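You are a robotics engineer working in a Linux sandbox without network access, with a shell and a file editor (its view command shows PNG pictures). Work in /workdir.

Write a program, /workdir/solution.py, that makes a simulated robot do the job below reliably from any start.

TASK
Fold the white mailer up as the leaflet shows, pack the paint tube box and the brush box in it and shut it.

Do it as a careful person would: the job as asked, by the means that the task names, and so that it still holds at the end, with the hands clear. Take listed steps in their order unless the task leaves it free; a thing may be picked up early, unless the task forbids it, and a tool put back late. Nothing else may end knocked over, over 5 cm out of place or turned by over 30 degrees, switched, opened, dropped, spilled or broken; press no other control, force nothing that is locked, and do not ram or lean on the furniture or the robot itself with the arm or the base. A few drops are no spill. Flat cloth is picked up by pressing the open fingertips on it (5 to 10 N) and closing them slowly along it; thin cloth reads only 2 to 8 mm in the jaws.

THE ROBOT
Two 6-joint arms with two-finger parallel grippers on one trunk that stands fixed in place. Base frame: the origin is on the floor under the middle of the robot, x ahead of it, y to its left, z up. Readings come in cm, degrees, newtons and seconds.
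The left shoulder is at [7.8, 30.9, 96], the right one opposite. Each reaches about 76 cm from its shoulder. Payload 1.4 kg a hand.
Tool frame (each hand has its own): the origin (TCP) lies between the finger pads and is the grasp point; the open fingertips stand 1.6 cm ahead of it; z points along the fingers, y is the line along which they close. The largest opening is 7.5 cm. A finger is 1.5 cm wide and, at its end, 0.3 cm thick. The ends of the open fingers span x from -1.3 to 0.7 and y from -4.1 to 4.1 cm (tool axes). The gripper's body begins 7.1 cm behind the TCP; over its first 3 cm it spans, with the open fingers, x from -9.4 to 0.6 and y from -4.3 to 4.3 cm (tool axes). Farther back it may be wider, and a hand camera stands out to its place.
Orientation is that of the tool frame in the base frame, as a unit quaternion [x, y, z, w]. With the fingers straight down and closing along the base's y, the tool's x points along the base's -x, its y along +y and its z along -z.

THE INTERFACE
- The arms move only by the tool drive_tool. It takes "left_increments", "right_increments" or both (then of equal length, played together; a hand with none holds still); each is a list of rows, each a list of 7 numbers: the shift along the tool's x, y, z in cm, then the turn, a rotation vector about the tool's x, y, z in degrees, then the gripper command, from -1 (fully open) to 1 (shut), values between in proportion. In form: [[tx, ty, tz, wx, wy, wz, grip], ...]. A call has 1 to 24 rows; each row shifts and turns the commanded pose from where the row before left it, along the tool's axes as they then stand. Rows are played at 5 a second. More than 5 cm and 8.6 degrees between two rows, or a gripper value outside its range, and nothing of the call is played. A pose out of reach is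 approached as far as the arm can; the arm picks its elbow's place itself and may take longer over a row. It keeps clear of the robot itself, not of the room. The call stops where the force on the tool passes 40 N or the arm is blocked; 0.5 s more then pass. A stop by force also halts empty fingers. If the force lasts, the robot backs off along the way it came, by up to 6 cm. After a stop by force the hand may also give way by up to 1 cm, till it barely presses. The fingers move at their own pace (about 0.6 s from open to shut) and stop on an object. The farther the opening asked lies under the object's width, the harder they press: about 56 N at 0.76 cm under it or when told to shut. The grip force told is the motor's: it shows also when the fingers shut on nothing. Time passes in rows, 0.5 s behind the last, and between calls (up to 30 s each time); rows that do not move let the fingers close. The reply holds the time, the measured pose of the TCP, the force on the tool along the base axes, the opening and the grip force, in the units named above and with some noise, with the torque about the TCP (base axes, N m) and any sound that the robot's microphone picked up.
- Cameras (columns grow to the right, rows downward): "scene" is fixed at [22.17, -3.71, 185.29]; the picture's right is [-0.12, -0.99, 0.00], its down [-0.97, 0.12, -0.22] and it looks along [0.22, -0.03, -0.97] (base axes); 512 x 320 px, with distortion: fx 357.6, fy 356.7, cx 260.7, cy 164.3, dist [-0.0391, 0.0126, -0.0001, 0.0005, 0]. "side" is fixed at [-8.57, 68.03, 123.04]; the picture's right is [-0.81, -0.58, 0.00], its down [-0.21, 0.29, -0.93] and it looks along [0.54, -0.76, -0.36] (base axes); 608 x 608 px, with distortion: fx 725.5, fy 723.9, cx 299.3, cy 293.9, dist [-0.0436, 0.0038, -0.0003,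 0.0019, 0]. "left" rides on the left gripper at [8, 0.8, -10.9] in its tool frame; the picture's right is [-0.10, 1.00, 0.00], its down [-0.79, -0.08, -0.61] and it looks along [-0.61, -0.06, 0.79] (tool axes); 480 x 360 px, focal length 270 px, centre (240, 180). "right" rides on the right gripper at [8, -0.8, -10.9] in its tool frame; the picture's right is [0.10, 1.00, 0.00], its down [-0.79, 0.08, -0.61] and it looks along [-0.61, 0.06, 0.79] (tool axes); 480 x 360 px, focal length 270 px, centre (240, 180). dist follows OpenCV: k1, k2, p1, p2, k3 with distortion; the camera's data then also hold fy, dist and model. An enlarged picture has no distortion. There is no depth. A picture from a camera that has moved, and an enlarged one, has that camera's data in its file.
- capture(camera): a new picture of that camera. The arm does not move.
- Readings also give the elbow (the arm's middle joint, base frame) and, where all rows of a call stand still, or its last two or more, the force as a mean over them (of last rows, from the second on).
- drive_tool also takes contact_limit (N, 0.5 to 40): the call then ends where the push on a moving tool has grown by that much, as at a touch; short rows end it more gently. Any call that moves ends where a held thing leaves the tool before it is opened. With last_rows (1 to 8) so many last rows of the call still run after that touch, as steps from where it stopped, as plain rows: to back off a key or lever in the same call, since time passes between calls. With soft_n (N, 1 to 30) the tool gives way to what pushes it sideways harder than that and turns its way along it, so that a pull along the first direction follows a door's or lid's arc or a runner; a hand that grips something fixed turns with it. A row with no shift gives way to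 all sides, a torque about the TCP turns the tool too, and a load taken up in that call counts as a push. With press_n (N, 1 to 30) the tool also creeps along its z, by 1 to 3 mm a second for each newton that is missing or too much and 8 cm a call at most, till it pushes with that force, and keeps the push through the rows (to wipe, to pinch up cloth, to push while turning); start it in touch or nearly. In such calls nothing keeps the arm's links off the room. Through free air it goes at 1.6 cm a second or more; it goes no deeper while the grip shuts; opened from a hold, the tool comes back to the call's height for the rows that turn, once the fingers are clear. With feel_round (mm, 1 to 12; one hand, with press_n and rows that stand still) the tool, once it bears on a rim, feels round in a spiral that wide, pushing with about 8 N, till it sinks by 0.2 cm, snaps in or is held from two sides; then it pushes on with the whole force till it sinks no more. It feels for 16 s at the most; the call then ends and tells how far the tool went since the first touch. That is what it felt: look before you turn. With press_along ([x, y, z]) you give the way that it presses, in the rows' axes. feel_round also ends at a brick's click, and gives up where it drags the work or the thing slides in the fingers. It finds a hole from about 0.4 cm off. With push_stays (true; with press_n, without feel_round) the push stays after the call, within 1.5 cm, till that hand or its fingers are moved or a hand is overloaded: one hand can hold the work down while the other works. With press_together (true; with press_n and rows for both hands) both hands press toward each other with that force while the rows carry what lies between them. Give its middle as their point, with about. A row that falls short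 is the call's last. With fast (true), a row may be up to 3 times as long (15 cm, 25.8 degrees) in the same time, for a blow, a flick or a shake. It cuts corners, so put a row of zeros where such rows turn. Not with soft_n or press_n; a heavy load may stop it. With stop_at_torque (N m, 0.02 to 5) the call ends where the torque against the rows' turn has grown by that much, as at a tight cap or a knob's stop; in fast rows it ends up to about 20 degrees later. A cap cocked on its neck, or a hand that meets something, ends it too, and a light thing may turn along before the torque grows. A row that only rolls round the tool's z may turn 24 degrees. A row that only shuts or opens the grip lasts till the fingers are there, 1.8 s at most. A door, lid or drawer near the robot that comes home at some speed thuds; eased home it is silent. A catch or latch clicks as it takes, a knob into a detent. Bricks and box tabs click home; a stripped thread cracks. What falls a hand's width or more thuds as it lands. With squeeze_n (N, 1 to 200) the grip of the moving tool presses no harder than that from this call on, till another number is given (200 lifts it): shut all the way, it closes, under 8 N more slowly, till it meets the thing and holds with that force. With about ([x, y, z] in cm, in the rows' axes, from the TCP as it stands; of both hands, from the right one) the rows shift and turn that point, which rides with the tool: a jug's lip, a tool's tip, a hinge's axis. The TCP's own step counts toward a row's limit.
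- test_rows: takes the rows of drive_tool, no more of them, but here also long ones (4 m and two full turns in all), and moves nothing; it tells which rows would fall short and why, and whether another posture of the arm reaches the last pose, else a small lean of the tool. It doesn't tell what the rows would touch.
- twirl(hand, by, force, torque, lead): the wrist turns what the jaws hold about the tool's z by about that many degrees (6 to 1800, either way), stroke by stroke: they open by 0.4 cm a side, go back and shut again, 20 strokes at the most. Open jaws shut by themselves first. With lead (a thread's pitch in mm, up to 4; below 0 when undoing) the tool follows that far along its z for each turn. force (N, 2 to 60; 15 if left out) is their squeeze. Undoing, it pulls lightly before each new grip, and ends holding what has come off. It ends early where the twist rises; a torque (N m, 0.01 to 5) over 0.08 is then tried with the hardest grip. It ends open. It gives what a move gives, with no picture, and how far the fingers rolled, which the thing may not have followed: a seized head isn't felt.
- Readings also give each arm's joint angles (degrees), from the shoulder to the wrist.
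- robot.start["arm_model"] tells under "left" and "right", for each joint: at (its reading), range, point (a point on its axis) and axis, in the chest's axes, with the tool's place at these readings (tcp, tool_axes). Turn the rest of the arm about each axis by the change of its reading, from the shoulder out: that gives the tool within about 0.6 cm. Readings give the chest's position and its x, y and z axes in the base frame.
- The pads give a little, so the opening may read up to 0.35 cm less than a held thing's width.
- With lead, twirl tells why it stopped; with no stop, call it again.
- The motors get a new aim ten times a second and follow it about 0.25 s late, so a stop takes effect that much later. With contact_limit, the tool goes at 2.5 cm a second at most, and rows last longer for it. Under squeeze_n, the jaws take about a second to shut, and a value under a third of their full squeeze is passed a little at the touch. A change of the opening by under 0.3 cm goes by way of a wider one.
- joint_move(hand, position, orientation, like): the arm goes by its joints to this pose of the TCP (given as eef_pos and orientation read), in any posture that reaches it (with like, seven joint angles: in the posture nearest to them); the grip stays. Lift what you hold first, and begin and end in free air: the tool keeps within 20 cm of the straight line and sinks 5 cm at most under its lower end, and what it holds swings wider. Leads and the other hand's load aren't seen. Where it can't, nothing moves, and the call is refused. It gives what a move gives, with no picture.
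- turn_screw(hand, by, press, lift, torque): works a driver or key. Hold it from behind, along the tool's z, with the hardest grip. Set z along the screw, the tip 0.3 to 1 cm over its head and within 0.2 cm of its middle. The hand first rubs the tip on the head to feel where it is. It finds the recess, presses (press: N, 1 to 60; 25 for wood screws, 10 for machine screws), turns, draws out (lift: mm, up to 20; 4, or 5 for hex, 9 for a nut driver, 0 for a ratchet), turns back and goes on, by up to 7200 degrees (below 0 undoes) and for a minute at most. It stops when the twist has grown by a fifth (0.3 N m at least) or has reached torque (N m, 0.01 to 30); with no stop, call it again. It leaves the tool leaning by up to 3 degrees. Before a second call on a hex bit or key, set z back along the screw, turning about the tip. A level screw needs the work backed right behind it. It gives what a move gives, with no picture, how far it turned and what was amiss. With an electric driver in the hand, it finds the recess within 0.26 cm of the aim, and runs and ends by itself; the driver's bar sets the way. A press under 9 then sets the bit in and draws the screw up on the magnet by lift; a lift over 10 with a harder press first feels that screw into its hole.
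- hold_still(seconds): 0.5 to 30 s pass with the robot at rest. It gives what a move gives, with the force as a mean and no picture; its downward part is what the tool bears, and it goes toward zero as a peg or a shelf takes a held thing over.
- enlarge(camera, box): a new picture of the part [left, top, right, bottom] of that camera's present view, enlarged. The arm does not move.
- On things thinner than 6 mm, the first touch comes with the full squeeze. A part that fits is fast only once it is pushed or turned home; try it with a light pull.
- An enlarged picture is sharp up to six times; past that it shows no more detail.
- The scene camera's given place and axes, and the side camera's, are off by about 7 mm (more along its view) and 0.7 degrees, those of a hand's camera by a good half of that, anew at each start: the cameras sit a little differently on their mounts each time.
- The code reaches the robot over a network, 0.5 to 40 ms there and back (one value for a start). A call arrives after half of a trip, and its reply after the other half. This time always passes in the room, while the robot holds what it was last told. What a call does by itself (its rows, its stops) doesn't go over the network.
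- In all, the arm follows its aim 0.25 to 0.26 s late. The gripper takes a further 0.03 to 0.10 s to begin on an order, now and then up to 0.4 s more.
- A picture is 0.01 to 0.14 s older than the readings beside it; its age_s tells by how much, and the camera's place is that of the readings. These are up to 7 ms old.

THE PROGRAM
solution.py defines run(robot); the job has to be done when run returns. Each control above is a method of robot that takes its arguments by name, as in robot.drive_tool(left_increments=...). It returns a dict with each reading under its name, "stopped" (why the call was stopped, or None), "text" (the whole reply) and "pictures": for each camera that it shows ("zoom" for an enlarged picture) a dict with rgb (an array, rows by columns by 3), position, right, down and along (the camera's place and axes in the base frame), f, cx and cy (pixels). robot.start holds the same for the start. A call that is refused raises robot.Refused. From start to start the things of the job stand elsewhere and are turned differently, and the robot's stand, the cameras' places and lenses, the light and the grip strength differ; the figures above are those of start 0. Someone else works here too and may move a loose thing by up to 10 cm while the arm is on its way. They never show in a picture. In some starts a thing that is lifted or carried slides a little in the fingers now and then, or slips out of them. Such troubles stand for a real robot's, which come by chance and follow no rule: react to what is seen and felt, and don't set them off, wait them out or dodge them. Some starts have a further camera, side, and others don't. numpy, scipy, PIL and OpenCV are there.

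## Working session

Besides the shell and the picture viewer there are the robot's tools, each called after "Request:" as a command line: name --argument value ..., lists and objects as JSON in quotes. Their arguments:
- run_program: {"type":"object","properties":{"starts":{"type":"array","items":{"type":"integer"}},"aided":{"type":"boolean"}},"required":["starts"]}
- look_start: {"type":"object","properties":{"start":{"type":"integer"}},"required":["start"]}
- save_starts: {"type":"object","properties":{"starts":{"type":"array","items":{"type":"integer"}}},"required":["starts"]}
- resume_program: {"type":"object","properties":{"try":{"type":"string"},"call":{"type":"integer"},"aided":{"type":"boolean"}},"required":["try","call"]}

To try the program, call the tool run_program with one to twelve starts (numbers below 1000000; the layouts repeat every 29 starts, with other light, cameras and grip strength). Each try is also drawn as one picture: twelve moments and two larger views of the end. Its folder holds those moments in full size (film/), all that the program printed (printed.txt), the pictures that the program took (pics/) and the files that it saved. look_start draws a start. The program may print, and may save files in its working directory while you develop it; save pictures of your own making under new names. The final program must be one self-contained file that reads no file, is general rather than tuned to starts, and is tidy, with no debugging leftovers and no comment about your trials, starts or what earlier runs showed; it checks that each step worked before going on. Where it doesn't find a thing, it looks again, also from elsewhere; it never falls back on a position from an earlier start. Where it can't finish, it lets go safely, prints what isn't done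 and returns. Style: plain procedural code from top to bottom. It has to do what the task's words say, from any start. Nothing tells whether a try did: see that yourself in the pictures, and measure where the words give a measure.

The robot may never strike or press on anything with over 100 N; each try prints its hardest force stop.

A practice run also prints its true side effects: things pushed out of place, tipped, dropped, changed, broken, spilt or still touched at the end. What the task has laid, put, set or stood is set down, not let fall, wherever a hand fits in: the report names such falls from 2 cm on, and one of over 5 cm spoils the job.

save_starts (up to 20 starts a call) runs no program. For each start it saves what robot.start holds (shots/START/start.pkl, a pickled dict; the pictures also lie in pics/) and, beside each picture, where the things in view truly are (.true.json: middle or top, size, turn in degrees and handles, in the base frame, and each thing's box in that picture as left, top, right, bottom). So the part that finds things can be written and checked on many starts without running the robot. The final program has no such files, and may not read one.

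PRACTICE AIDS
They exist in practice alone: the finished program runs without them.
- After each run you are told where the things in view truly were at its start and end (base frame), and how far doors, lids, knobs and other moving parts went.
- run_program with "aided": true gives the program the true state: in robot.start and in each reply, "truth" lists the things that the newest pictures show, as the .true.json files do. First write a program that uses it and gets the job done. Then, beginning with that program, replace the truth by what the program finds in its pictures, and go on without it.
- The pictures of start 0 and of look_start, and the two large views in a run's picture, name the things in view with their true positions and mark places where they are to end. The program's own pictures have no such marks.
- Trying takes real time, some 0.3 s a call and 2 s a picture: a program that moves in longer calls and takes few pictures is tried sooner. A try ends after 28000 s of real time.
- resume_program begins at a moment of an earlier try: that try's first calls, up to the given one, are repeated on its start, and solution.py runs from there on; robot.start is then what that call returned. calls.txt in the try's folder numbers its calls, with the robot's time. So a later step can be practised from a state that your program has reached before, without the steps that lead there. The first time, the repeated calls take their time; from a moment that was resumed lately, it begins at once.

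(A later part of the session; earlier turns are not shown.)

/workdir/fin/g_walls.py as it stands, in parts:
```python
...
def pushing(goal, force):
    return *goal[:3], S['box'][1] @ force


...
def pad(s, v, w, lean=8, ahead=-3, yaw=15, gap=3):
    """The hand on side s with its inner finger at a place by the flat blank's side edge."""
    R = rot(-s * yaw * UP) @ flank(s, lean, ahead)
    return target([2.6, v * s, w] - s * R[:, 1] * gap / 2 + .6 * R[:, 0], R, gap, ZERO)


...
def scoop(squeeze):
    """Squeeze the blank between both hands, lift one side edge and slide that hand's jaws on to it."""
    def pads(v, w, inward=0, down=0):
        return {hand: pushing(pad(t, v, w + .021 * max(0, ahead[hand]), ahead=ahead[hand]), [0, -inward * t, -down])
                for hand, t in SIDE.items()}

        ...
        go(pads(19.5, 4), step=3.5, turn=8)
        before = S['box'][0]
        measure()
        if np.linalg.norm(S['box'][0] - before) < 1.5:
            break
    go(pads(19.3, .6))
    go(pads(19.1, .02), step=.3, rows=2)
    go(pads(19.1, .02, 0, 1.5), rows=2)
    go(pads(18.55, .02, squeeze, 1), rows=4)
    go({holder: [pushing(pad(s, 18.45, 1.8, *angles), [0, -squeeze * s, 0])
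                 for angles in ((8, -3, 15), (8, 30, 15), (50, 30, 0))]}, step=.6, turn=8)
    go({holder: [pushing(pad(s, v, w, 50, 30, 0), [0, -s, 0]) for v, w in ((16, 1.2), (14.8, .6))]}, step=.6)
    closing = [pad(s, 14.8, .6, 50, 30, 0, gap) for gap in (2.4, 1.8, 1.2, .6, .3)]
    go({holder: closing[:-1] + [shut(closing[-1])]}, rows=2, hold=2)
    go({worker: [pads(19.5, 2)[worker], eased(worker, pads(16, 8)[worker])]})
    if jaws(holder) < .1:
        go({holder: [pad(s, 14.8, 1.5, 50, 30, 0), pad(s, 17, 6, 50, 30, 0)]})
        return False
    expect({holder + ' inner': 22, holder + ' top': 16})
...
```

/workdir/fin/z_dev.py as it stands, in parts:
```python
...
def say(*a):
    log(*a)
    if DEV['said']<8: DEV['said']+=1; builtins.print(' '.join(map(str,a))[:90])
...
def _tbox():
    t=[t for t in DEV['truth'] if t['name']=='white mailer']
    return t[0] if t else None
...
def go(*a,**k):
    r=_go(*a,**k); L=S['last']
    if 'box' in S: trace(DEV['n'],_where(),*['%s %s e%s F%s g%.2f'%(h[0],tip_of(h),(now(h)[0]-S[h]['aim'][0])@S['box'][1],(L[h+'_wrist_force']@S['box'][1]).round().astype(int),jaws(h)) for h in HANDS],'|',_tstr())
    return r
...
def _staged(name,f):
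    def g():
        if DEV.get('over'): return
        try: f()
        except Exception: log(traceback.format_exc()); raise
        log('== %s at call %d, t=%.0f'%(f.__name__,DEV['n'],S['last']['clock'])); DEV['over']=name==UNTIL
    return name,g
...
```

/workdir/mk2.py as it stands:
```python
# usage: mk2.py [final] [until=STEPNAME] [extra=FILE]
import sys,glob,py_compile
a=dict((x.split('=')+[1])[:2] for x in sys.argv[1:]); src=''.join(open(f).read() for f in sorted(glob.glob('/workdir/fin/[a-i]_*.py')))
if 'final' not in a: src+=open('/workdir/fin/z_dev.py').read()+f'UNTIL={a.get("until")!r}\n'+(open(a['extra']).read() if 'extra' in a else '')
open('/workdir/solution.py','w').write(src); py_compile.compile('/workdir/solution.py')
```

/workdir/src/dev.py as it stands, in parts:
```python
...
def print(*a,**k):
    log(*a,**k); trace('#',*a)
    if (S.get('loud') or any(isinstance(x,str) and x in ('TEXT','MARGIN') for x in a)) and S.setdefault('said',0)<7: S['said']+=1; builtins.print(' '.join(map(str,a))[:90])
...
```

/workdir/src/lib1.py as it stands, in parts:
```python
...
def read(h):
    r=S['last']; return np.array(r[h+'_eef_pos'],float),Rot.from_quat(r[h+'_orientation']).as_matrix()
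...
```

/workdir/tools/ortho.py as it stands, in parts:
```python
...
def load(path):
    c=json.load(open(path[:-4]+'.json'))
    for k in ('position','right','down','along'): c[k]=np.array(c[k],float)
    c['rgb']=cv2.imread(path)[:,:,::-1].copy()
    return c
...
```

```bash
cd /workdir; cut -c1-170 runs/061_start7/log.txt; cut -c1-170 runs/061_start2/log.txt | head -24; grep -v "^#" runs/061_start2/trace.txt | grep scoop | head -30 | cut -c1-200
```

```text
calib 3 [28.   4.7 74. ] -18.8  @28.4 5.0 y-18 t0 [-0.7 -0.1 -0.3] [ 0.  -0.4  0.2] {'scene': 0.06, 'left': 0.058, 'right': 0.061}
== calibrate at call 11, t=15
11 clear_table:5 item l scene None ([42.1, 26.5, 75.5], -48.0, 90)
13 search_item:5 item l scene None ([42.1, 26.5, 75.5], -48.0, 90)
14 search_item:5 item l left (array([41.7, 26.3]), -48, True) ([42.1, 26.5, 75.5], -48.0, 90)
16 sight_item:8 item l left (array([41.7, 26.2]), -48, True) ([42.1, 26.5, 75.5], -48.0, 90)
25 sight_item:8 item l left (array([50.4, 38.4]), 0, True) ([50.5, 38.5, 75.5], 0.0, 90)
25 clear_table:5 item r scene (array([ 42.4, -15.1]), 43, True) ([43.0, -14.7, 76.0], -134.0, 90)
27 sight_item:8 item r right (array([ 42.7, -15.2]), 46, True) ([43.0, -14.7, 76.0], -134.0, 90)
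36 sight_item:8 item r right (array([ 49.8, -36.1]), 0, True) ([50.4, -35.4, 76.0], -180.0, 90)
== clear_table at call 36, t=49
40 scoop:14 sc 150/0 moved [-0. -0.] e [-0.4 -0.3] -0.8 |  @28.4 5.0 y-18 t0
51 scoop:31 sc 140/5 moved [-0.3 -0.5] e [-0.4 -0.3] -0.7 | Lin=29 Ltop=10 @28.0 4.5 y-19 t0
58 raise_back_off_table:14 sc 131/0 moved [-0.2 -0.4] e [-0.4 -0.3] -0.5 back 13(?) | Lin=27 Ltop=10 @30.0 1.9 y0 t0
== raise_back_off_table at call 62, t=87
calib 3 [47.4  7.5 74. ] -21.3  @48.6 7.9 y-21 t0 [-0.4 -0.5  0.4] [ 0.2 -0.1 -0. ] {'scene': 0.028, 'left': 0.042, 'right': 0.064}
== calibrate at call 11, t=16
11 clear_table:5 item l scene (array([47.9, 35.2]), -43, True) ([48.8, 35.7, 75.5], -42.0, 90)
13 sight_item:8 item l left (array([47.8, 35.5]), -43, True) ([48.8, 35.7, 75.5], -42.0, 90)
22 sight_item:8 item l left (array([54.3, 41.1]), 0, True) ([55.1, 41.2, 75.5], 1.0, 90)
22 clear_table:5 item r scene (array([58.1, -9.4]), 20, True) ([59.6, -8.8, 76.0], -159.0, 90)
24 sight_item:8 item r right (array([58.6, -8.9]), 20, True) ([59.6, -8.8, 76.0], -159.0, 90)
33 sight_item:8 item r right (array([ 54. , -36.2]), 0, True) ([55.3, -35.3, 76.0], -180.0, 90)
== clear_table at call 33, t=48
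37 scoop:14 sc 169/0 moved [-0. -0.] e [-1.2 -0.4] -0.2 |  @48.6 7.9 y-21 t0
50 scoop:14 sc 172/0 moved [-0.2 -0.6] e [-1.2 -0.3] -0.1 |  @48.4 7.2 y-21 t0
63 scoop:14 sc 177/0 moved [-0.2 -0.9] e [-1.2 -0.3] -0.7 |  @48.2 6.3 y-20 t0
76 scoop:14 sc 172/0 moved [ 0.1 -0.3] e [-1.2 -0.4] -0.4 |  @48.3 6.0 y-20 t0
89 scoop:14 sc 184/0 moved [-0.6 -1.8] e [-1.2 -0.4] -1.0 |  @47.7 4.2 y-18 t0
93 scoop:14 sc 168/0 moved [-0.  -0.1] e [-1.2 -0.5] -0.9 |  @47.7 4.2 y-18 t0
106 scoop:14 sc 179/0 moved [-0.4 -1.2] e [-1.2 -0.4] -0.6 |  @47.3 2.9 y-17 t0
119 scoop:14 sc 183/0 moved [-0.6 -1.5] e [-1.2 -0.3] -0.3 |  @46.8 1.3 y-16 t0
123 scoop:14 sc 165/0 moved [ 0.  -0.1] e [-1.2 -0.4] -0.2 |  @46.8 1.3 y-16 t0
Traceback (most recent call last):
  File "solution.py", line 1832, in g
    try: f()
         ~^^
  File "solution.py", line 1111, in raise_back_off_table
    raise RuntimeError('the flat mailer cannot be taken up')
34 scoop:12 l [ 1.6 18.1  4.3] e[-0.1 -0.1 -0. ] F[-1 -1 -1] g2.95 r [  1.7 -18.2   4.4] e[ 0.  -0.   0.1] F[-2 -2  0] g3.00 |  @48.6 7.9 y-21 t0
38 scoop:17 l [ 1.7 18.   1.1] e[0.1 0.  0.1] F[1 0 0] g2.95 r [  1.8 -17.9   1. ] e[0.1 0.1 0.1] F[0 0 1] g3.00 |  @48.6 7.9 y-21 t0
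39 scoop:18 l [ 1.5 17.7  0.1] e[-0.2 -0.1 -0.2] F[-1  0  2] g2.95 r [  1.8 -17.8   0.3] e[0.1 0.  0.1] F[ 0 -1  0] g3.00 |  @48.6 7.9 y-21 t0
40 scoop:19 l [ 1.5 17.8  0.2] e[-0.2  0.  -0.1] F[2 1 0] g2.95 r [  1.6 -18.    0.1] e[-0.1 -0.1 -0.2] F[0 0 1] g3.00 |  @48.6 7.9 y-21 t0
41 scoop:20 l [ 1.5 16.9  0.3] e[-0.1 -0.4 -0.1] F[-1  1  1] g3.02 r [  1.6 -17.1   0.2] e[-0.   0.2 -0. ] F[-1 -3  0] g3.05 |  @48.6 7.9 y-21 t0
42 scoop:21 l [ 1.6 16.5  0.3] e[-0.1 -0.7 -0. ] F[0 0 0] g2.96 r [  2.  -16.3   3.7] e[-0.1  1.   0.9] F[0 1 1] g3.04 |  @48.5 7.5 y-21 t0
43 scoop:23 l [ 1.6 16.4  0.3] e[-0.  -0.8 -0. ] F[0 0 1] g2.97 r [  2.2 -13.1   2.1] e[0.1 0.5 0.6] F[ 0 -1  0] g3.04 |  @48.5 7.4 y-21 t0
44 scoop:25 l [ 1.6 16.3  0.4] e[-0.  -0.9 -0. ] F[0 0 0] g2.96 r [  2.1 -14.3   0.8] e[0.  0.1 0.3] F[0 0 1] g0.00 |  @48.5 7.4 y-21 t0
45 scoop:26 l [ 1.5 14.7  8.2] e[-0.2  0.  -0.2] F[-1 -1  0] g2.96 r [  2.1 -14.4   0.8] e[0.  0.1 0.3] F[1 0 1] g0.00 |  @48.4 7.3 y-21 t0
46 scoop:28 l [ 1.5 14.7  8.2] e[-0.1 -0.  -0.2] F[ 0  1 -1] g2.96 r [  2.  -15.8   6.9] e[-0.1  0.  -0. ] F[ 1  2 -1] g2.97 |  @48.4 7.2 y-21 t0
47 scoop:12 l [ 1.6 18.3  4.5] e[-0.   0.1  0.1] F[-3 -1  1] g2.96 r [  1.7 -18.2   4.3] e[ 0.  -0.   0.1] F[-2 -2  0] g2.97 |  @48.4 7.2 y-21 t0
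51 scoop:17 l [ 1.6 18.   1.1] e[-0.  -0.   0.1] F[-1  0  1] g2.96 r [  1.7 -17.8   1. ] e[0.1 0.2 0.1] F[0 0 0] g2.97 |  @48.4 7.2 y-21 t0
52 scoop:18 l [ 1.6 17.9  0.4] e[-0.   0.1  0. ] F[-1  0  0] g2.96 r [  1.6 -17.7   0.3] e[-0.   0.1 -0. ] F[ 0 -1  1] g2.97 |  @48.4 7.2 y-21 t0
53 scoop:19 l [ 1.6 17.8  0.2] e[-0.   0.  -0.1] F[3 1 2] g2.96 r [  1.7 -17.9   0.1] e[ 0.1 -0.  -0.2] F[0 0 1] g2.97 |  @48.4 7.2 y-21 t0
54 scoop:20 l [ 1.6 16.8  0.3] e[-0.1 -0.5 -0.1] F[1 4 0] g3.01 r [  1.7 -17.1   0.2] e[ 0.1  0.2 -0. ] F[-1 -4  0] g3.02 |  @48.4 7.2 y-21 t0
55 scoop:21 l [ 1.6 16.1  0.4] e[-0.  -1.1  0. ] F[2 1 1] g3.00 r [  2.  -16.1   3.9] e[-0.1  1.2  1.1] F[0 0 2] g3.01 |  @48.3 6.6 y-21 t0
56 scoop:23 l [ 1.7 16.   0.4] e[ 0.  -1.2  0. ] F[2 2 1] g3.00 r [  2.1 -13.3   2. ] e[0.  0.4 0.5] F[ 0 -2  3] g3.01 |  @48.3 6.5 y-21 t0
57 scoop:25 l [ 1.7 15.9  0.4] e[ 0.  -1.3  0.1] F[2 1 1] g3.00 r [  2.2 -14.4   0.8] e[0.1 0.1 0.3] F[1 1 2] g0.01 |  @48.2 6.4 y-21 t0
58 scoop:26 l [ 1.5 14.7  8.2] e[-0.1 -0.  -0.2] F[-1  0 -1] g2.99 r [  2.2 -14.4   0.8] e[0.1 0.1 0.3] F[0 1 1] g0.01 |  @48.2 6.4 y-21 t0
59 scoop:28 l [ 1.6 14.6  8.2] e[-0.1 -0.1 -0.2] F[ 0 -1  0] g2.99 r [  2.1 -15.8   6.9] e[ 0. -0. -0.] F[ 1  1 -1] g2.99 |  @48.2 6.3 y-20 t0
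60 scoop:12 l [ 1.7 18.3  4.5] e[0.1 0.1 0.2] F[-1  0  0] g2.99 r [  1.7 -18.2   4.4] e[ 0.1 -0.   0.1] F[-1 -1  0] g2.99 |  @48.2 6.3 y-20 t0
64 scoop:17 l [ 1.5 18.1  1.1] e[-0.1  0.1  0.1] F[-1  0  0] g2.99 r [  1.7 -17.9   1. ] e[0.  0.1 0.2] F[0 0 1] g2.99 |  @48.2 6.3 y-20 t0
65 scoop:18 l [ 1.6 17.8  0.4] e[-0.   0.   0.1] F[-1  0  0] g2.99 r [  1.7 -17.5   0.4] e[0.1 0.3 0.1] F[-1 -1  1] g2.99 |  @48.2 6.3 y-20 t0
66 scoop:19 l [ 1.6 17.8  0.1] e[-0.1  0.  -0.2] F[1 0 3] g2.99 r [  1.5 -18.    0. ] e[-0.1 -0.2 -0.2] F[-1  0  2] g3.00 |  @48.2 6.3 y-20 t0
67 scoop:20 l [ 1.6 17.3  0.2] e[-0.1  0.  -0.1] F[1 2 1] g2.98 r [  1.7 -16.8   0.2] e[ 0.1  0.4 -0. ] F[-2 -2  0] g3.02 |  @48.4 6.6 y-20 t0
68 scoop:21 l [ 1.6 16.8  0.3] e[-0.  -0.4 -0.1] F[2 2 1] g2.96 r [  2.  -16.6   3.3] e[-0.1  0.6  0.6] F[0 1 0] g3.00 |  @48.3 6.2 y-20 t0
69 scoop:23 l [ 1.6 16.8  0.3] e[-0.  -0.4 -0.1] F[1 1 0] g2.96 r [  2.2 -13.3   2. ] e[0.1 0.4 0.5] F[-1 -2  1] g3.00 |  @48.3 6.2 y-20 t0
70 scoop:25 l [ 1.6 16.7  0.3] e[-0.  -0.5 -0.1] F[1 1 0] g2.96 r [  2.1 -14.4   0.8] e[0.1 0.1 0.3] F[0 0 2] g0.00 |  @48.3 6.2 y-20 t0
71 scoop:26 l [ 1.7 14.7  8.3] e[ 0.1 -0.  -0.1] F[3 1 2] g2.95 r [  2.2 -14.4   0.8] e[0.1 0.1 0.3] F[ 0 -1  0] g0.00 |  @48.3 6.2 y-20 t0
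72 scoop:28 l [ 1.7 14.7  8.3] e[ 0.1 -0.  -0.1] F[2 1 1] g2.95 r [  2.1 -16.    6.9] e[-0.  -0.2 -0.1] F[ 1  1 -2] g2.97 |  @48.3 6.0 y-20 t0
```

```bash
cd /workdir; grep -v "^#" runs/061_start7/trace.txt | grep "scoop:\(2[0135]\)" | cut -c1-200; echo; grep -v "^#" runs/061_start2/trace.txt | grep "scoop:\(2[01]\)" | cut -c1-170; for r in runs/060_start{0,11,3,9} runs/059_start{15,4,2}; do echo $r; grep -A3 "^# [0-9]* in r tip" $r/trace.txt | grep -v "^#" | head -2| cut -c1-170; done
```

```text
44 scoop:20 l [ 1.7 17.6  0.3] e[0.  0.3 0.1] F[0 4 3] g3.05 r [  1.9 -16.7   0.4] e[0.2 0.6 0. ] F[-1 -3  1] g3.07 |  @28.6 5.5 y-18 t0
45 scoop:21 l [ 1.9 17.   2.7] e[-0.2 -0.3 -0. ] F[0 1 0] g3.04 r [  1.8 -16.9   0.4] e[0.1 0.4 0. ] F[ 0 -3  1] g3.07 | Lin=3 Lout=5 Ltop=3 @28.4 5.4 y-18 t2
46 scoop:23 l [ 3.  15.   1.4] e[ 0.9  1.4 -0.1] F[-1  6  3] g3.05 r [  1.5 -17.7   0.5] e[-0.2 -0.4  0.1] F[ 1 -4  1] g3.08 | Lin=6 Lout=5 Ltop=7 @28.1 4.6 y-19 t0
47 scoop:25 l [ 3.1 14.9  1.3] e[1.  0.4 0.8] F[1 2 4] g0.21 r [  1.5 -17.7   0.5] e[-0.1 -0.5  0.1] F[-1 -3  0] g3.07 | Lin=29 Ltop=10 @28.1 4.5 y-19 t0

41 scoop:20 l [ 1.5 16.9  0.3] e[-0.1 -0.4 -0.1] F[-1  1  1] g3.02 r [  1.6 -17.1   0.2] e[-0.   0.2 -0. ] F[-1 -3  0] g3.05 |  @48.6 7.9 y-21 t0
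42 scoop:21 l [ 1.6 16.5  0.3] e[-0.1 -0.7 -0. ] F[0 0 0] g2.96 r [  2.  -16.3   3.7] e[-0.1  1.   0.9] F[0 1 1] g3.04 |  @48.5 7.5 y-21 t0
54 scoop:20 l [ 1.6 16.8  0.3] e[-0.1 -0.5 -0.1] F[1 4 0] g3.01 r [  1.7 -17.1   0.2] e[ 0.1  0.2 -0. ] F[-1 -4  0] g3.02 |  @48.4 7.2 y-21 t0
55 scoop:21 l [ 1.6 16.1  0.4] e[-0.  -1.1  0. ] F[2 1 1] g3.00 r [  2.  -16.1   3.9] e[-0.1  1.2  1.1] F[0 0 2] g3.01 |  @48.3 6.6 y-21 t0
67 scoop:20 l [ 1.6 17.3  0.2] e[-0.1  0.  -0.1] F[1 2 1] g2.98 r [  1.7 -16.8   0.2] e[ 0.1  0.4 -0. ] F[-2 -2  0] g3.02 |  @48.4 6.6 y-20 t0
68 scoop:21 l [ 1.6 16.8  0.3] e[-0.  -0.4 -0.1] F[2 2 1] g2.96 r [  2.  -16.6   3.3] e[-0.1  0.6  0.6] F[0 1 0] g3.00 |  @48.3 6.2 y-20 t0
80 scoop:20 l [ 1.5 16.8  0.2] e[-0.1 -0.5 -0.1] F[-2  4  0] g3.03 r [  1.9 -17.    0.1] e[ 0.3  0.2 -0.1] F[-1 -4  0] g3.02 |  @48.3 6.0 y-20 t0
81 scoop:21 l [ 1.7 15.2  0.4] e[ 0.  -2.1  0. ] F[0 1 1] g2.99 r [  1.9 -15.9   4.1] e[-0.1  1.3  1.3] F[0 0 1] g3.01 |  @47.8 4.3 y-19 t0
97 scoop:20 l [ 1.6 16.   0.2] e[-0.1 -1.3 -0.1] F[1 0 1] g2.99 r [  1.8 -16.    0.4] e[0.2 1.3 0.2] F[-2 -1  0] g3.00 |  @47.4 3.0 y-17 t0
98 scoop:21 l [ 1.5 15.9  0.2] e[-0.1 -1.3 -0.1] F[2 1 1] g2.99 r [  2.  -16.5   3.5] e[-0.   0.8  0.8] F[1 1 1] g3.00 |  @47.4 2.9 y-17 t0
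110 scoop:20 l [ 1.6 16.9  0.2] e[-0.1 -0.3 -0.1] F[3 4 0] g3.03 r [  1.8 -17.    0.2] e[ 0.1  0.3 -0. ] F[ 0 -4  0] g3.03 |  @47.3 3.0 y-17 t0
111 scoop:21 l [ 1.5 15.5  0.3] e[-0.2 -1.7 -0.1] F[0 0 0] g2.97 r [  1.8 -16.2   3.6] e[-0.2  1.   0.8] F[ 0 -1  1] g3.01 |  @46.8 1.4 y-16 t0
127 scoop:20 l [ 1.6 17.   0.1] e[-0.1 -0.2 -0.2] F[2 1 2] g2.98 r [  1.6 -17.1   0.3] e[-0.   0.2  0. ] F[-2 -3  0] g3.00 |  @46.8 1.4 y-16 t0
128 scoop:21 l [ 1.6 16.8  0.1] e[-0.1 -0.5 -0.2] F[2 2 2] g2.98 r [  2.  -16.7   3.2] e[-0.1  0.6  0.4] F[0 0 0] g3.01 |  @46.7 1.1 y-15 t0
runs/060_start0
40 l [ 1.6 16.7  0.3] e[-0.  -0.5  0.1] F[0 2 3] g3.06 r [  1.7 -17.    2.8] e[-0.4  0.3  0.1] F[ 0 -1  1] g3.02
41 l [ 1.6 16.9  0.3] e[-0.  -0.4  0.1] F[0 3 5] g3.06 r [  3.1 -15.4   1.5] e[ 1.  -1.8 -0.1] F[ 0 -7  2] g3.05
runs/060_start11
40 l [ 1.9 17.   2.7] e[-0.2 -0.2 -0.1] F[-1  0  1] g3.06 r [  1.6 -17.1   0.4] e[-0.   0.2  0.1] F[ 0 -3  0] g3.07
41 l [ 2.7 15.   1.5] e[ 0.6  1.4 -0. ] F[1 5 0] g3.06 r [  1.4 -17.6   0.4] e[-0.2 -0.4  0.1] F[-1 -4  0] g3.06
runs/060_start3
40 l [ 1.6 17.1  0.5] e[ 0.  -0.2  0.3] F[2 3 1] g3.06 r [  2.  -16.9   3. ] e[-0.1  0.4  0.3] F[ 1 -1  0] g3.05
41 l [ 1.7 16.7  0.5] e[ 0.1 -0.6  0.3] F[2 2 1] g3.06 r [  2.  -13.4   1.6] e[-0.   0.2  0.1] F[-1 -1  0] g3.05
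runs/060_start9
40 l [ 1.6 17.3  0.4] e[-0.  -0.   0.1] F[0 3 0] g3.06 r [  1.7 -16.8   2.9] e[-0.4  0.5  0.1] F[ 0 -1 -1] g3.09
41 l [ 1.6 17.4  0.4] e[-0.   0.1  0.1] F[1 4 2] g3.08 r [  2.8 -15.2   1.4] e[ 0.7 -1.6 -0.1] F[-1 -6  2] g3.10
runs/059_start15
40 l [ 1.7 17.   2.8] e[-0.4 -0.3  0. ] F[-1  2  1] g2.98 r [  1.7 -17.    0.4] e[0.  0.3 0.2] F[-2 -3  1] g3.06
41 l [ 2.8 15.2  1.5] e[ 0.8  1.6 -0. ] F[-1  5  0] g2.99 r [  1.7 -17.3   0.3] e[ 0.1 -0.   0.1] F[-1 -4  2] g3.07
runs/059_start4
40 l [ 1.5 17.3  0.3] e[-0.1  0.   0.1] F[-1  2  2] g3.07 r [  1.5 -16.8   2.7] e[-0.6  0.4 -0.1] F[-1  0  1] g3.07
41 l [ 1.6 17.6  0.3] e[-0.1  0.3  0. ] F[-2  5  2] g3.08 r [  3.3 -14.9   1.6] e[ 1.2 -1.3  0. ] F[ 1 -5  2] g3.06
runs/059_start2
40 l [ 1.7 16.7  0.4] e[ 0.1 -0.6  0.1] F[1 1 1] g3.06 r [  2.  -16.4   3.6] e[-0.1  0.9  0.9] F[0 1 1] g2.98
41 l [ 1.7 16.5  0.5] e[ 0.1 -0.7  0.1] F[1 2 0] g3.07 r [  2.1 -13.4   2.1] e[0.1 0.2 0.5] F[-1 -2  2] g2.97
```

```bash
cd /workdir; python3 - <<'E'
import json,glob
for i in range(20):
    T={t['name']:t for t in json.load(open(f'shots/{i}/pics/000_scene.true.json'))['things']}; t=T['white mailer']; print(i,t['centre'][:2],t['yaw']+90,end=' | ')
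p='fin/g_walls.py'; s=open(p).read()
s=s.replace('''    go(pads(18.55, .02, squeeze, 1), rows=4)
    go({holder: [pushing(pad(s, 18.45, 1.8, *angles), [0, -squeeze * s, 0])
''','''    go(pads(18.25, .02, squeeze, 2.5), rows=4)
    go(pads(18.25, .02, squeeze, 1), rows=2)
    go({holder: [pushing(pad(s, 18.05, 1.8, *angles), [0, -squeeze * s, 0])
''').replace("with its inner finger at a place by the flat blank's side edge","with its outer finger at a place by the flat blank's side edge")
open(p,'w').write(s)
E
cat > /tmp/x1.py <<'E'
STEPS=[STEPS[0],STEPS[1],_staged('scoop',lambda:next((say('OK after',k) or 1 for k in range(4) if scoop(2.5)),0) or say('FAILED'))]
E
python3 mk2.py extra=/tmp/x1.py
```

```text
0 [41.1, -4.9] -1.0 | 1 [46.3, 4.8] 1.0 | 2 [48.6, 7.9] -21.0 | 3 [46.5, 9.5] -12.0 | 4 [32.0, 8.4] 10.0 | 5 [37.4, 7.3] 2.0 | 6 [45.8, -4.6] 23.0 | 7 [28.4, 5.0] -18.0 | 8 [31.9, -2.1] -20.0 | 9 [42.7, 1.8] 8.0 | 10 [37.7, -2.8] 1.0 | 11 [40.1, 12.0] -22.0 | 12 [36.7, 13.3] -27.0 | 13 [43.4, -4.2] 7.0 | 14 [29.6, 8.1] -10.0 | 15 [49.0, 3.8] 1.0 | 16 [46.7, 13.9] -18.0 | 17 [38.4, 11.6] 1.0 | 18 [33.4, 14.0] -27.0 | 19 [42.1, -0.9] 21.0 | 
```

Request:
run_program --starts '[2,31,60,3]' --aided true

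```text
start 2: the program ran to its end; ended at 87 s after 63 calls; force stops 0; side effects: mailer right roll is still touched; mailer right inner is still touched; picture: runs/062_start2/film.png
truly, at the start (base frame, cm): white mailer middle [48.6, 7.9, 74.1], turned -111.0 degrees; paint tube box middle [59.6, -8.8, 76.0], turned -159.0 degrees; white mailer inside top [48.9, 7.8, 74.3], turned -111.0 degrees; brush box middle [48.8, 35.7, 75.5], turned -42.0 degrees; white mailer left front ear middle [45.8, 19.5, 74.1], turned to -0.0 degrees (shut 90.0, open 0.0); white mailer front wall middle [42.2, 10.3, 74.1], turned to 0.0 degrees (shut 90.0, open 0.0); white mailer left outer wall middle [52.4, 18.0, 74.1], turned to -0.0 degrees (shut 90.0, open 0.0); white mailer left wall top middle [53.4, 20.6, 74.1], turned to -0.0 degrees (shut 90.0, open 0.0); white mailer left inner wall middle [54.3, 23.2, 74.1], turned to 0.0 degrees (shut 90.0, open 0.0); white mailer right front ear middle [38.8, 1.1, 74.1], turned to -0.0 degrees (shut 90.0, open 0.0); white mailer left back ear middle [58.3, 14.8, 74.1], turned to 0.0 degrees (shut 90.0, open 0.0); white mailer right outer wall middle [44.7, -2.2, 74.1], turned to -0.0 degrees (shut 90.0, open 0.0); white mailer back wall middle [55.0, 5.5, 74.1], turned to -0.0 degrees (shut 90.0, open 0.0); white mailer right wall top middle [43.8, -4.8, 74.1], turned to -0.0 degrees (shut 90.0, open 0.0); white mailer right inner wall middle [42.8, -7.3, 74.1], turned to -0.0 degrees (shut 90.0, open 0.0); white mailer right back ear middle [51.3, -3.6, 74.1], turned to 0.0 degrees (shut 90.0, open 0.0)
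truly, at the end (base frame, cm): white mailer middle [47.7, 7.9, 74.2], turned -111.0 degrees; paint tube box middle [55.2, -35.4, 76.0], turned -179.0 degrees; white mailer inside top [48.0, 7.7, 74.3], turned -111.0 degrees; brush box middle [55.2, 41.1, 75.5], turned 1.0 degrees; white mailer right inner wall middle [42.0, -6.6, 76.6], turned to 3.9 degrees (shut 90.0, open 0.0); white mailer right wall top middle [42.7, -4.7, 74.9], turned to 30.4 degrees (shut 90.0, open 0.0); white mailer right outer wall middle [43.7, -2.2, 74.4], turned to 5.9 degrees (shut 90.0, open 0.0); white mailer right back ear middle [50.3, -3.7, 74.3], turned to 0.2 degrees (shut 90.0, open 0.0); white mailer left inner wall middle [53.6, 23.0, 74.2], turned to -0.0 degrees (shut 90.0, open 0.0); white mailer left wall top middle [52.6, 20.5, 74.2], turned to -0.0 degrees (shut 90.0, open 0.0); white mailer right front ear middle [37.9, 1.1, 74.2], turned to 0.1 degrees (shut 90.0, open 0.0); white mailer left outer wall middle [51.6, 17.9, 74.2], turned to 0.0 degrees (shut 90.0, open 0.0); white mailer left back ear middle [57.5, 14.6, 74.3], turned to 1.3 degrees (shut 90.0, open 0.0); white mailer right lid wing middle [57.0, -5.4, 74.3], turned to 0.0 degrees (shut 90.0, open 0.0); white mailer left front ear middle [45.0, 19.5, 74.2], turned to 1.3 degrees (shut 90.0, open 0.0); white mailer back wall middle [54.1, 5.4, 74.2], turned to -0.1 degrees (shut 90.0, open 0.0)
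truly, parts that move: white mailer left front ear turns from 90 (shut) to 0 (open) degrees: -0 at the start, -0 to 1.3 on the way, 1.3 at the end; white mailer front wall turns from 90 (shut) to 0 (open) degrees: 0 at the start, 0 to 0 on the way, 0 at the end; white mailer left outer wall turns from 90 (shut) to 0 (open) degrees: -0 at the start, -0 to 2.1 on the way, 0 at the end; white mailer left wall top turns from 90 (shut) to 0 (open) degrees: -0 at the start, -0 to 1 on the way, -0 at the end; white mailer left inner wall turns from 90 (shut) to 0 (open) degrees: 0 at the start, 0 to 0.9 on the way, -0 at the end; white mailer right front ear turns from 90 (shut) to 0 (open) degrees: -0 at the start, -0 to 0.1 on the way, 0.1 at the end; white mailer left back ear turns from 90 (shut) to 0 (open) degrees: 0 at the start, 0 to 1.3 on the way, 1.3 at the end; white mailer right outer wall turns from 90 (shut) to 0 (open) degrees: -0 at the start, -0 to 6.3 on the way, 5.9 at the end
OK after 1
The mailer is folded, packed and shut.

start 31: the program ran to its end; ended at 69 s after 52 calls; force stops 1, the hardest at 40 N; side effects: mailer right inner is still touched; picture: runs/062_start31/film.png
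truly, at the start (base frame, cm): white mailer middle [48.6, 7.9, 74.1], turned -111.0 degrees; paint tube box middle [59.6, -8.8, 76.0], turned -159.0 degrees; white mailer inside top [48.9, 7.8, 74.3], turned -111.0 degrees; brush box middle [48.8, 35.7, 75.5], turned -42.0 degrees; white mailer right inner wall middle [42.8, -7.3, 74.1], turned to -0.0 degrees (shut 90.0, open 0.0); white mailer right wall top middle [43.8, -4.8, 74.1], turned to -0.0 degrees (shut 90.0, open 0.0); white mailer left front ear middle [45.8, 19.5, 74.1], turned to -0.0 degrees (shut 90.0, open 0.0); white mailer right front ear middle [38.8, 1.1, 74.1], turned to -0.0 degrees (shut 90.0, open 0.0); white mailer right outer wall middle [44.7, -2.2, 74.1], turned to -0.0 degrees (shut 90.0, open 0.0); white mailer front wall middle [42.2, 10.3, 74.1], turned to 0.0 degrees (shut 90.0, open 0.0); white mailer left wall top middle [53.4, 20.6, 74.1], turned to -0.0 degrees (shut 90.0, open 0.0); white mailer left outer wall middle [52.4, 18.0, 74.1], turned to -0.0 degrees (shut 90.0, open 0.0); white mailer left inner wall middle [54.3, 23.2, 74.1], turned to 0.0 degrees (shut 90.0, open 0.0); white mailer right back ear middle [51.3, -3.6, 74.1], turned to 0.0 degrees (shut 90.0, open 0.0); white mailer right lid wing middle [58.1, -5.2, 74.1], turned to 0.0 degrees (shut 90.0, open 0.0); white mailer left back ear middle [58.3, 14.8, 74.1], turned to 0.0 degrees (shut 90.0, open 0.0)
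truly, at the end (base frame, cm): white mailer middle [47.5, 8.6, 74.3], turned -113.0 degrees; paint tube box middle [55.2, -35.7, 76.0], turned -180.0 degrees; white mailer inside top [47.8, 8.5, 74.4], turned -113.0 degrees; brush box middle [55.4, 41.8, 75.5], turned 1.0 degrees; white mailer right inner wall middle [41.4, -5.9, 76.2], turned to 21.0 degrees (shut 90.0, open 0.0); white mailer right wall top middle [42.2, -3.9, 74.6], turned to 15.4 degrees (shut 90.0, open 0.0); white mailer right outer wall middle [43.3, -1.4, 74.4], turned to 2.9 degrees (shut 90.0, open 0.0); white mailer right back ear middle [49.9, -3.1, 74.4], turned to 0.0 degrees (shut 90.0, open 0.0); white mailer left wall top middle [52.7, 21.2, 74.3], turned to 0.0 degrees (shut 90.0, open 0.0); white mailer left inner wall middle [53.7, 23.7, 74.3], turned to 0.1 degrees (shut 90.0, open 0.0); white mailer left outer wall middle [51.6, 18.6, 74.3], turned to -0.1 degrees (shut 90.0, open 0.0); white mailer right front ear middle [37.5, 2.1, 74.2], turned to 0.1 degrees (shut 90.0, open 0.0); white mailer left back ear middle [57.4, 15.1, 74.4], turned to 1.2 degrees (shut 90.0, open 0.0); white mailer right lid wing middle [56.6, -4.8, 74.5], turned to 0.0 degrees (shut 90.0, open 0.0); white mailer left front ear middle [45.0, 20.3, 74.2], turned to 1.3 degrees (shut 90.0, open 0.0); white mailer back wall middle [53.8, 6.0, 74.4], turned to -0.3 degrees (shut 90.0, open 0.0)
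truly, parts that move: white mailer right inner wall turns from 90 (shut) to 0 (open) degrees: -0 at the start, -0 to 21 on the way, 21 at the end; white mailer right wall top turns from 90 (shut) to 0 (open) degrees: -0 at the start, -0 to 15.4 on the way, 15.4 at the end; white mailer left front ear turns from 90 (shut) to 0 (open) degrees: -0 at the start, -0 to 1.3 on the way, 1.3 at the end; white mailer right front ear turns from 90 (shut) to 0 (open) degrees: -0 at the start, -0 to 0.1 on the way, 0.1 at the end; white mailer right outer wall turns from 90 (shut) to 0 (open) degrees: -0 at the start, -0 to 6.5 on the way, 2.9 at the end; white mailer front wall turns from 90 (shut) to 0 (open) degrees: 0 at the start, 0 to 0 on the way, 0 at the end; white mailer left wall top turns from 90 (shut) to 0 (open) degrees: -0 at the start, -0 to 0.8 on the way, 0 at the end; white mailer left outer wall turns from 90 (shut) to 0 (open) degrees: -0 at the start, -0.3 to 1.9 on the way, -0.1 at the end
46 scoop:24 TEXT ['stopped in row 8 (right hand): the force on the tool passed its limit a
OK after 0
The mailer is folded, packed and shut.

start 60: the program ran to its end; ended at 129 s after 89 calls; force stops 0; side effects: none; picture: runs/062_start60/film.png
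truly, at the start (base frame, cm): white mailer middle [48.6, 7.9, 74.1], turned -111.0 degrees; paint tube box middle [59.6, -8.8, 76.0], turned -159.0 degrees; white mailer inside top [48.9, 7.8, 74.3], turned -111.0 degrees; brush box middle [48.8, 35.7, 75.5], turned -42.0 degrees; white mailer right inner wall middle [42.8, -7.3, 74.1], turned to -0.0 degrees (shut 90.0, open 0.0); white mailer left front ear middle [45.8, 19.5, 74.1], turned to -0.0 degrees (shut 90.0, open 0.0); white mailer right wall top middle [43.8, -4.8, 74.1], turned to -0.0 degrees (shut 90.0, open 0.0)
truly, at the end (base frame, cm): white mailer middle [49.6, 12.7, 74.2], turned -121.0 degrees; paint tube box middle [54.4, -35.5, 76.0], turned -179.0 degrees; white mailer inside top [50.0, 12.5, 74.3], turned -121.0 degrees; brush box middle [55.4, 41.3, 75.5], turned 1.0 degrees; white mailer right inner wall middle [41.2, -1.2, 74.2], turned to 0.1 degrees (shut 90.0, open 0.0); white mailer right wall top middle [42.6, 1.1, 74.2], turned to -0.1 degrees (shut 90.0, open 0.0); white mailer left wall top middle [56.7, 24.3, 74.2], turned to -0.0 degrees (shut 90.0, open 0.0); white mailer left inner wall middle [58.1, 26.6, 74.2], turned to -0.0 degrees (shut 90.0, open 0.0); white mailer left outer wall middle [55.3, 21.9, 74.2], turned to 0.0 degrees (shut 90.0, open 0.0); white mailer right outer wall middle [44.0, 3.5, 74.2], turned to -0.0 degrees (shut 90.0, open 0.0); white mailer right back ear middle [50.2, 0.8, 74.2], turned to 0.0 degrees (shut 90.0, open 0.0); white mailer left back ear middle [60.5, 17.6, 74.2], turned to 0.0 degrees (shut 90.0, open 0.0); white mailer left front ear middle [49.0, 24.6, 74.2], turned to 0.0 degrees (shut 90.0, open 0.0); white mailer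 right front ear middle [38.8, 7.8, 74.2], turned to 0.0 degrees (shut 90.0, open 0.0); white mailer right lid wing middle [56.6, -2.0, 74.2], turned to 0.0 degrees (shut 90.0, open 0.0); white mailer left lid wing middle [65.9, 13.3, 74.2], turned to 0.0 degrees (shut 90.0, open 0.0)
truly, parts that move: white mailer right inner wall turns from 90 (shut) to 0 (open) degrees: -0 at the start, -0 to 0.1 on the way, 0.1 at the end; white mailer left front ear turns from 90 (shut) to 0 (open) degrees: -0 at the start, -0 to -0 on the way, 0 at the end; white mailer right wall top turns from 90 (shut) to 0 (open) degrees: -0 at the start, -0.1 to -0 on the way, -0.1 at the end; white mailer front wall turns from 90 (shut) to 0 (open) degrees: 0 at the start, 0 to 0 on the way, 0 at the end; white mailer right front ear turns from 90 (shut) to 0 (open) degrees: -0 at the start, -0 to -0 on the way, 0 at the end; white mailer left outer wall turns from 90 (shut) to 0 (open) degrees: -0 at the start, -0 to 0.2 on the way, 0 at the end; white mailer left wall top turns from 90 (shut) to 0 (open) degrees: -0 at the start, -0.1 to 0.1 on the way, -0 at the end; white mailer left inner wall turns from 90 (shut) to 0 (open) degrees: 0 at the start, -0.1 to 0 on the way, -0 at the end
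FAILED
The mailer is folded, packed and shut.

start 3: the program ran to its end; ended at 85 s after 63 calls; force stops 0; side effects: mailer right side is still touched; mailer right roll is still touched; mailer right inner is still touched; picture: runs/062_start3/film.png
truly, at the start (base frame, cm): white mailer middle [46.5, 9.5, 74.1], turned -102.0 degrees; paint tube box middle [61.1, -14.5, 76.0], turned -175.0 degrees; white mailer inside top [46.9, 9.4, 74.3], turned -102.0 degrees; brush box middle [62.3, 25.2, 75.5], turned -14.0 degrees; white mailer left inner wall middle [49.9, 25.4, 74.1], turned to -0.0 degrees (shut 90.0, open 0.0); white mailer left front ear middle [42.0, 20.5, 74.1], turned to -0.0 degrees (shut 90.0, open 0.0); white mailer left wall top middle [49.3, 22.8, 74.1], turned to -0.0 degrees (shut 90.0, open 0.0); white mailer right inner wall middle [43.1, -6.5, 74.1], turned to 0.0 degrees (shut 90.0, open 0.0)
truly, at the end (base frame, cm): white mailer middle [45.4, 6.4, 74.2], turned -100.0 degrees; paint tube box middle [53.3, -35.7, 76.0], turned 179.0 degrees; white mailer inside top [45.8, 6.3, 74.3], turned -100.0 degrees; brush box middle [53.6, 42.3, 75.5], turned -1.0 degrees; white mailer right wall top middle [43.2, -6.1, 77.1], turned to 2.5 degrees (shut 90.0, open 0.0); white mailer right inner wall middle [42.8, -8.2, 78.7], turned to -0.1 degrees (shut 90.0, open 0.0); white mailer right outer wall middle [43.6, -3.8, 75.6], turned to 34.1 degrees (shut 90.0, open 0.0); white mailer right back ear middle [50.3, -4.5, 74.2], turned to 0.0 degrees (shut 90.0, open 0.0); white mailer left inner wall middle [48.3, 22.4, 74.3], turned to 0.9 degrees (shut 90.0, open 0.0); white mailer right front ear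 middle [37.1, -2.1, 74.2], turned to 0.1 degrees (shut 90.0, open 0.0); white mailer left wall top middle [47.8, 19.8, 74.2], turned to 1.0 degrees (shut 90.0, open 0.0); white mailer left outer wall middle [47.3, 17.0, 74.2], turned to 0.5 degrees (shut 90.0, open 0.0); white mailer left back ear middle [53.8, 14.9, 74.3], turned to 1.4 degrees (shut 90.0, open 0.0); white mailer right lid wing middle [57.2, -4.8, 74.3], turned to 0.0 degrees (shut 90.0, open 0.0); white mailer back wall middle [52.2, 5.2, 74.2], turned to -0.2 degrees (shut 90.0, open 0.0); white mailer left front ear middle [40.6, 17.3, 74.2], turned to 1.4 degrees (shut 90.0, open 0.0)
truly, parts that move: white mailer left inner wall turns from 90 (shut) to 0 (open) degrees: -0 at the start, -0 to 1.1 on the way, 0.9 at the end; white mailer left front ear turns from 90 (shut) to 0 (open) degrees: -0 at the start, -0 to 1.4 on the way, 1.4 at the end; white mailer left wall top turns from 90 (shut) to 0 (open) degrees: -0 at the start, -0 to 1.4 on the way, 1 at the end; white mailer right inner wall turns from 90 (shut) to 0 (open) degrees: 0 at the start, -0.1 to 3.1 on the way, -0.1 at the end; white mailer front wall turns from 90 (shut) to 0 (open) degrees: 0 at the start, 0 to 0 on the way, 0 at the end; white mailer left outer wall turns from 90 (shut) to 0 (open) degrees: -0 at the start, -0 to 3.2 on the way, 0.5 at the end; white mailer right front ear turns from 90 (shut) to 0 (open) degrees: -0 at the start, -0 to 0.1 on the way, 0.1 at the end; white mailer right wall top turns from 90 (shut) to 0 (open) degrees: -0 at the start, -0 to 3.7 on the way, 2.5 at the end
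OK after 1
The mailer is folded, packed and shut.
```

```bash
cd /workdir; for s in 60 31 3 2; do echo == $s; grep -h "^calib" runs/062_start$s/log.txt | cut -c1-90; grep -v "^#" runs/062_start$s/trace.txt | grep "scoop:\(19\|2[0-4]\)" | head -10 | sed -E 's/ g[23]\.[0-9]+//g; s/ +/ /g' | cut -c1-170; done
```

```text
== 60
calib 3 [47.9  7.8 74. ] -21.4  @48.6 7.9 y-21 t0 [-0.7 -0.   0. ] [-0.3 -0.2  0.3] {'scen
40 scoop:19 l [ 1.3 17.7 -0. ] e[-0.3 -0.1 -0.4] F[-3 0 0] r [ 1.6 -17.9 0.2] e[-0. -0.1 -0.1] F[0 0 0] | @48.5 8.1 y-21 t0
41 scoop:20 l [ 1.4 16.9 -0. ] e[-0.2 -0.1 -0.4] F[0 3 0] r [ 1.6 -16.9 0.1] e[-0.1 0. -0.2] F[ 0 -4 1] | @48.5 8.3 y-21 t0
42 scoop:21 l [ 1.5 16.7 0.2] e[-0.2 -0.3 -0.1] F[-3 -1 -1] r [ 1.7 -16.9 0.2] e[ 0.1 0.1 -0.1] F[ 0 -1 1] | @48.6 8.3 y-21 t0
43 scoop:22 l [ 1.7 15.6 0.3] e[ 0. -1.4 -0. ] F[-2 0 0] r [ 2. -15.9 3.8] e[-0. 1. 1.] F[0 0 1] | @48.7 9.2 y-23 t0
44 scoop:24 l [ 1.7 15.6 0.4] e[ 0. -1.4 -0. ] F[-1 0 1] r [ 2.2 -13.1 2.1] e[0.1 0.5 0.6] F[ 0 -1 1] | @48.7 9.2 y-23 t0
54 scoop:19 l [ 1.4 17.7 0.1] e[-0.3 -0.1 -0.3] F[0 0 0] r [ 1.8 -18. 0. ] e[ 0.1 -0.1 -0.2] F[0 0 3] | @48.7 9.1 y-23 t0
55 scoop:20 l [ 1.4 16.8 -0.1] e[-0.2 -0.2 -0.4] F[2 3 2] r [ 1.6 -17.1 0.1] e[-0.1 -0.1 -0.1] F[ 1 -3 2] | @48.7 9.1 y-23 t0
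56 scoop:21 l [ 1.8 15.7 0.9] e[ 0.1 -1.2 0.6] F[0 0 0] r [ 1.9 -16.2 0.3] e[0.3 0.7 0. ] F[ 0 -1 0] | @48.9 10.1 y-25 t0
57 scoop:22 l [ 1.8 15.7 0.9] e[ 0.1 -1.3 0.6] F[ 0 0 -1] r [ 2. -15.8 3.8] e[-0.1 1. 1.1] F[0 0 1] | @49.0 10.4 y-26 t0
58 scoop:24 l [ 1.8 15.7 0.9] e[ 0.1 -1.3 0.6] F[1 1 0] r [ 2.1 -13.1 2.2] e[-0. 0.5 0.7] F[ 1 -1 2] | @49.0 10.4 y-26 t0
== 31
calib 3 [47.2  7.8 74. ] -21.1  @48.6 7.9 y-21 t0 [ 0.2 -0.2 -0.3] [-0.4  0.1  0.2] {'scen
42 scoop:19 l [ 1.6 17.9 0.3] e[-0.1 0.1 0. ] F[1 1 1] r [ 1.8 -18. 0. ] e[ 0.1 -0.2 -0.3] F[0 0 1] | @48.6 7.9 y-21 t0
43 scoop:20 l [ 1.7 17.1 0.3] e[ 0. 0.2 -0. ] F[2 4 2] r [ 1.5 -16.9 0. ] e[-0.1 0. -0.2] F[-1 -4 0] | @48.6 8.1 y-21 t0
44 scoop:21 l [ 1.5 17. 0.4] e[-0.2 0. 0. ] F[1 3 0] r [ 1.7 -17. 0.2] e[ 0. -0.1 -0. ] F[ 1 -2 -1] | @48.5 8.0 y-21 t0
45 scoop:22 l [ 1.5 16.9 0.3] e[-0.2 -0. 0. ] F[0 2 0] r [ 2. -16.9 2.7] e[-0. -0.1 -0. ] F[-1 -2 1] | Rin=4 Rout=6 Rtop=5 @48.5 8.0 y-21 t0
47 scoop:24 l [ 1.4 15.9 0.7] e[-0.3 -1. 0.4] F[-1 -1 1] r [ 2.1 -13.8 1.7] e[ 0.1 -0.2 0.1] F[-1 0 0] | Rin=3 Rout=4 Rtop=3 @48.1 8.9 y-23 t4
== 3
calib 3 [46.8  9.4 74. ] -11.4  @46.5 9.5 y-12 t0 [-0.3 -0.4  0.1] [-0.4 -0.   0.7] {'scen
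40 scoop:19 l [ 1.5 17.9 0.4] e[-0.1 0.1 0.1] F[-1 -1 3] r [ 2. -17.8 0.3] e[ 0.3 -0. 0. ] F[-1 0 2] | @46.5 9.5 y-12 t0
41 scoop:20 l [ 1.6 17.3 0.4] e[-0. 0.3 0.2] F[3 4 3] r [ 1.8 -16.9 0.3] e[0.1 0. 0. ] F[-2 -5 2] | @46.6 9.8 y-12 t0
42 scoop:21 l [ 1.5 17.2 0.4] e[-0.1 0.3 0.1] F[-1 4 2] r [ 1.8 -16.9 0.3] e[0.2 0. 0.1] F[ 2 -1 1] | @46.6 9.8 y-12 t0
43 scoop:22 l [ 1.6 15.9 0.4] e[ 0. -1.1 0.2] F[-1 1 2] r [ 1.9 -16.1 3.4] e[-0.2 0.8 0.6] F[0 0 1] | @46.4 8.2 y-12 t0
44 scoop:24 l [ 1.6 15.9 0.4] e[ 0. -1.1 0.2] F[-1 0 2] r [ 2.1 -13.2 1.9] e[0. 0.4 0.4] F[-1 -1 1] | @46.4 8.2 y-12 t0
54 scoop:19 l [ 1.6 17.8 0.4] e[0. 0. 0.1] F[-3 0 2] r [ 1.9 -17.7 0.3] e[0.3 0.2 0. ] F[2 1 3] | @46.4 8.0 y-12 t0
55 scoop:20 l [ 1.7 17.3 0.4] e[0.1 0.3 0.1] F[1 4 1] r [ 1.8 -16.9 0.3] e[0.2 0.1 0. ] F[ 0 -3 2] | @46.5 8.4 y-12 t0
56 scoop:21 l [ 1.7 17.3 0.4] e[0.1 0.3 0.1] F[-1 4 0] r [ 1.8 -16.9 0.3] e[0.1 0.1 0.1] F[ 0 -1 2] | @46.5 8.4 y-12 t0
57 scoop:22 l [ 1.7 17.2 0.4] e[0.1 0.2 0.1] F[0 3 2] r [ 2.1 -16.7 2.8] e[-0. 0.2 0.1] F[ 0 -2 0] | Rin=3 Rout=6 Rtop=4 @46.4 8.3 y-12 t2
58 scoop:24 l [ 1.6 16.4 0.4] e[ 0. -0.6 0.1] F[-4 0 1] r [ 2.1 -13.4 1.7] e[0. 0.2 0.1] F[-2 -1 1] | Lout=3 Rout=4 Rtop=3 @46.0 7.6 y-13 t6
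== 2
calib 3 [47.4  7.6 74. ] -21.4  @48.6 7.9 y-21 t0 [-0.4 -0.5  0.4] [ 0.2 -0.1  0. ] {'scen
40 scoop:19 l [ 1.4 17.8 0.3] e[-0.2 0. -0.1] F[-1 -2 0] r [ 1.6 -18. 0. ] e[-0.1 -0.2 -0.2] F[-1 -1 1] | @48.6 7.9 y-21 t0
41 scoop:20 l [ 1.6 17. 0.1] e[-0.1 0. -0.2] F[2 2 1] r [ 1.6 -17. 0.1] e[-0. -0. -0.2] F[ 0 -2 2] | @48.6 8.0 y-21 t0
42 scoop:21 l [ 1.5 16.8 0.4] e[-0.2 -0.2 0. ] F[0 1 0] r [ 1.6 -17. 0.2] e[-0. -0. -0.] F[-1 -3 0] | @48.6 8.0 y-21 t0
43 scoop:22 l [ 1.5 16.4 0.4] e[-0.1 -0.6 0.1] F[1 2 0] r [ 1.9 -16. 3.6] e[-0.1 0.9 0.8] F[1 0 1] | @48.5 7.8 y-21 t0
44 scoop:24 l [ 1.5 16.1 0.5] e[-0.1 -0.8 0.1] F[0 0 0] r [ 2.2 -13.2 2.1] e[0.1 0.4 0.6] F[-1 -1 2] | @48.6 7.8 y-21 t0
54 scoop:19 l [ 1.4 17.8 0. ] e[-0.2 0. -0.4] F[-3 -1 1] r [ 1.9 -17.7 0.1] e[ 0.2 0.1 -0.1] F[0 0 0] | @48.5 7.7 y-21 t0
55 scoop:20 l [ 1.6 17. 0.1] e[-0.1 0. -0.2] F[3 3 1] r [ 1.6 -17. 0.1] e[-0. -0. -0.2] F[-1 -5 1] | @48.6 7.8 y-21 t0
56 scoop:21 l [ 1.5 17. 0.2] e[-0.2 0. -0.2] F[0 2 0] r [ 1.7 -17. 0.2] e[ 0. 0. -0.1] F[ 2 -1 1] | @48.5 7.8 y-21 t0
57 scoop:22 l [ 1.5 16.8 0.2] e[-0.2 -0.1 -0.1] F[0 1 2] r [ 2.1 -16.7 2.9] e[0. 0.1 0.2] F[0 0 2] | Rin=3 Rout=5 Rtop=3 @48.5 7.8 y-21 t2
58 scoop:24 l [ 1.4 16.7 0.4] e[-0.2 -0.3 0.1] F[0 1 2] r [ 2.4 -13.6 1.9] e[0.3 0. 0.3] F[-1 -1 2] | Rin=3 Rout=4 Rtop=3 @48.2 8.3 y-22 t4
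```

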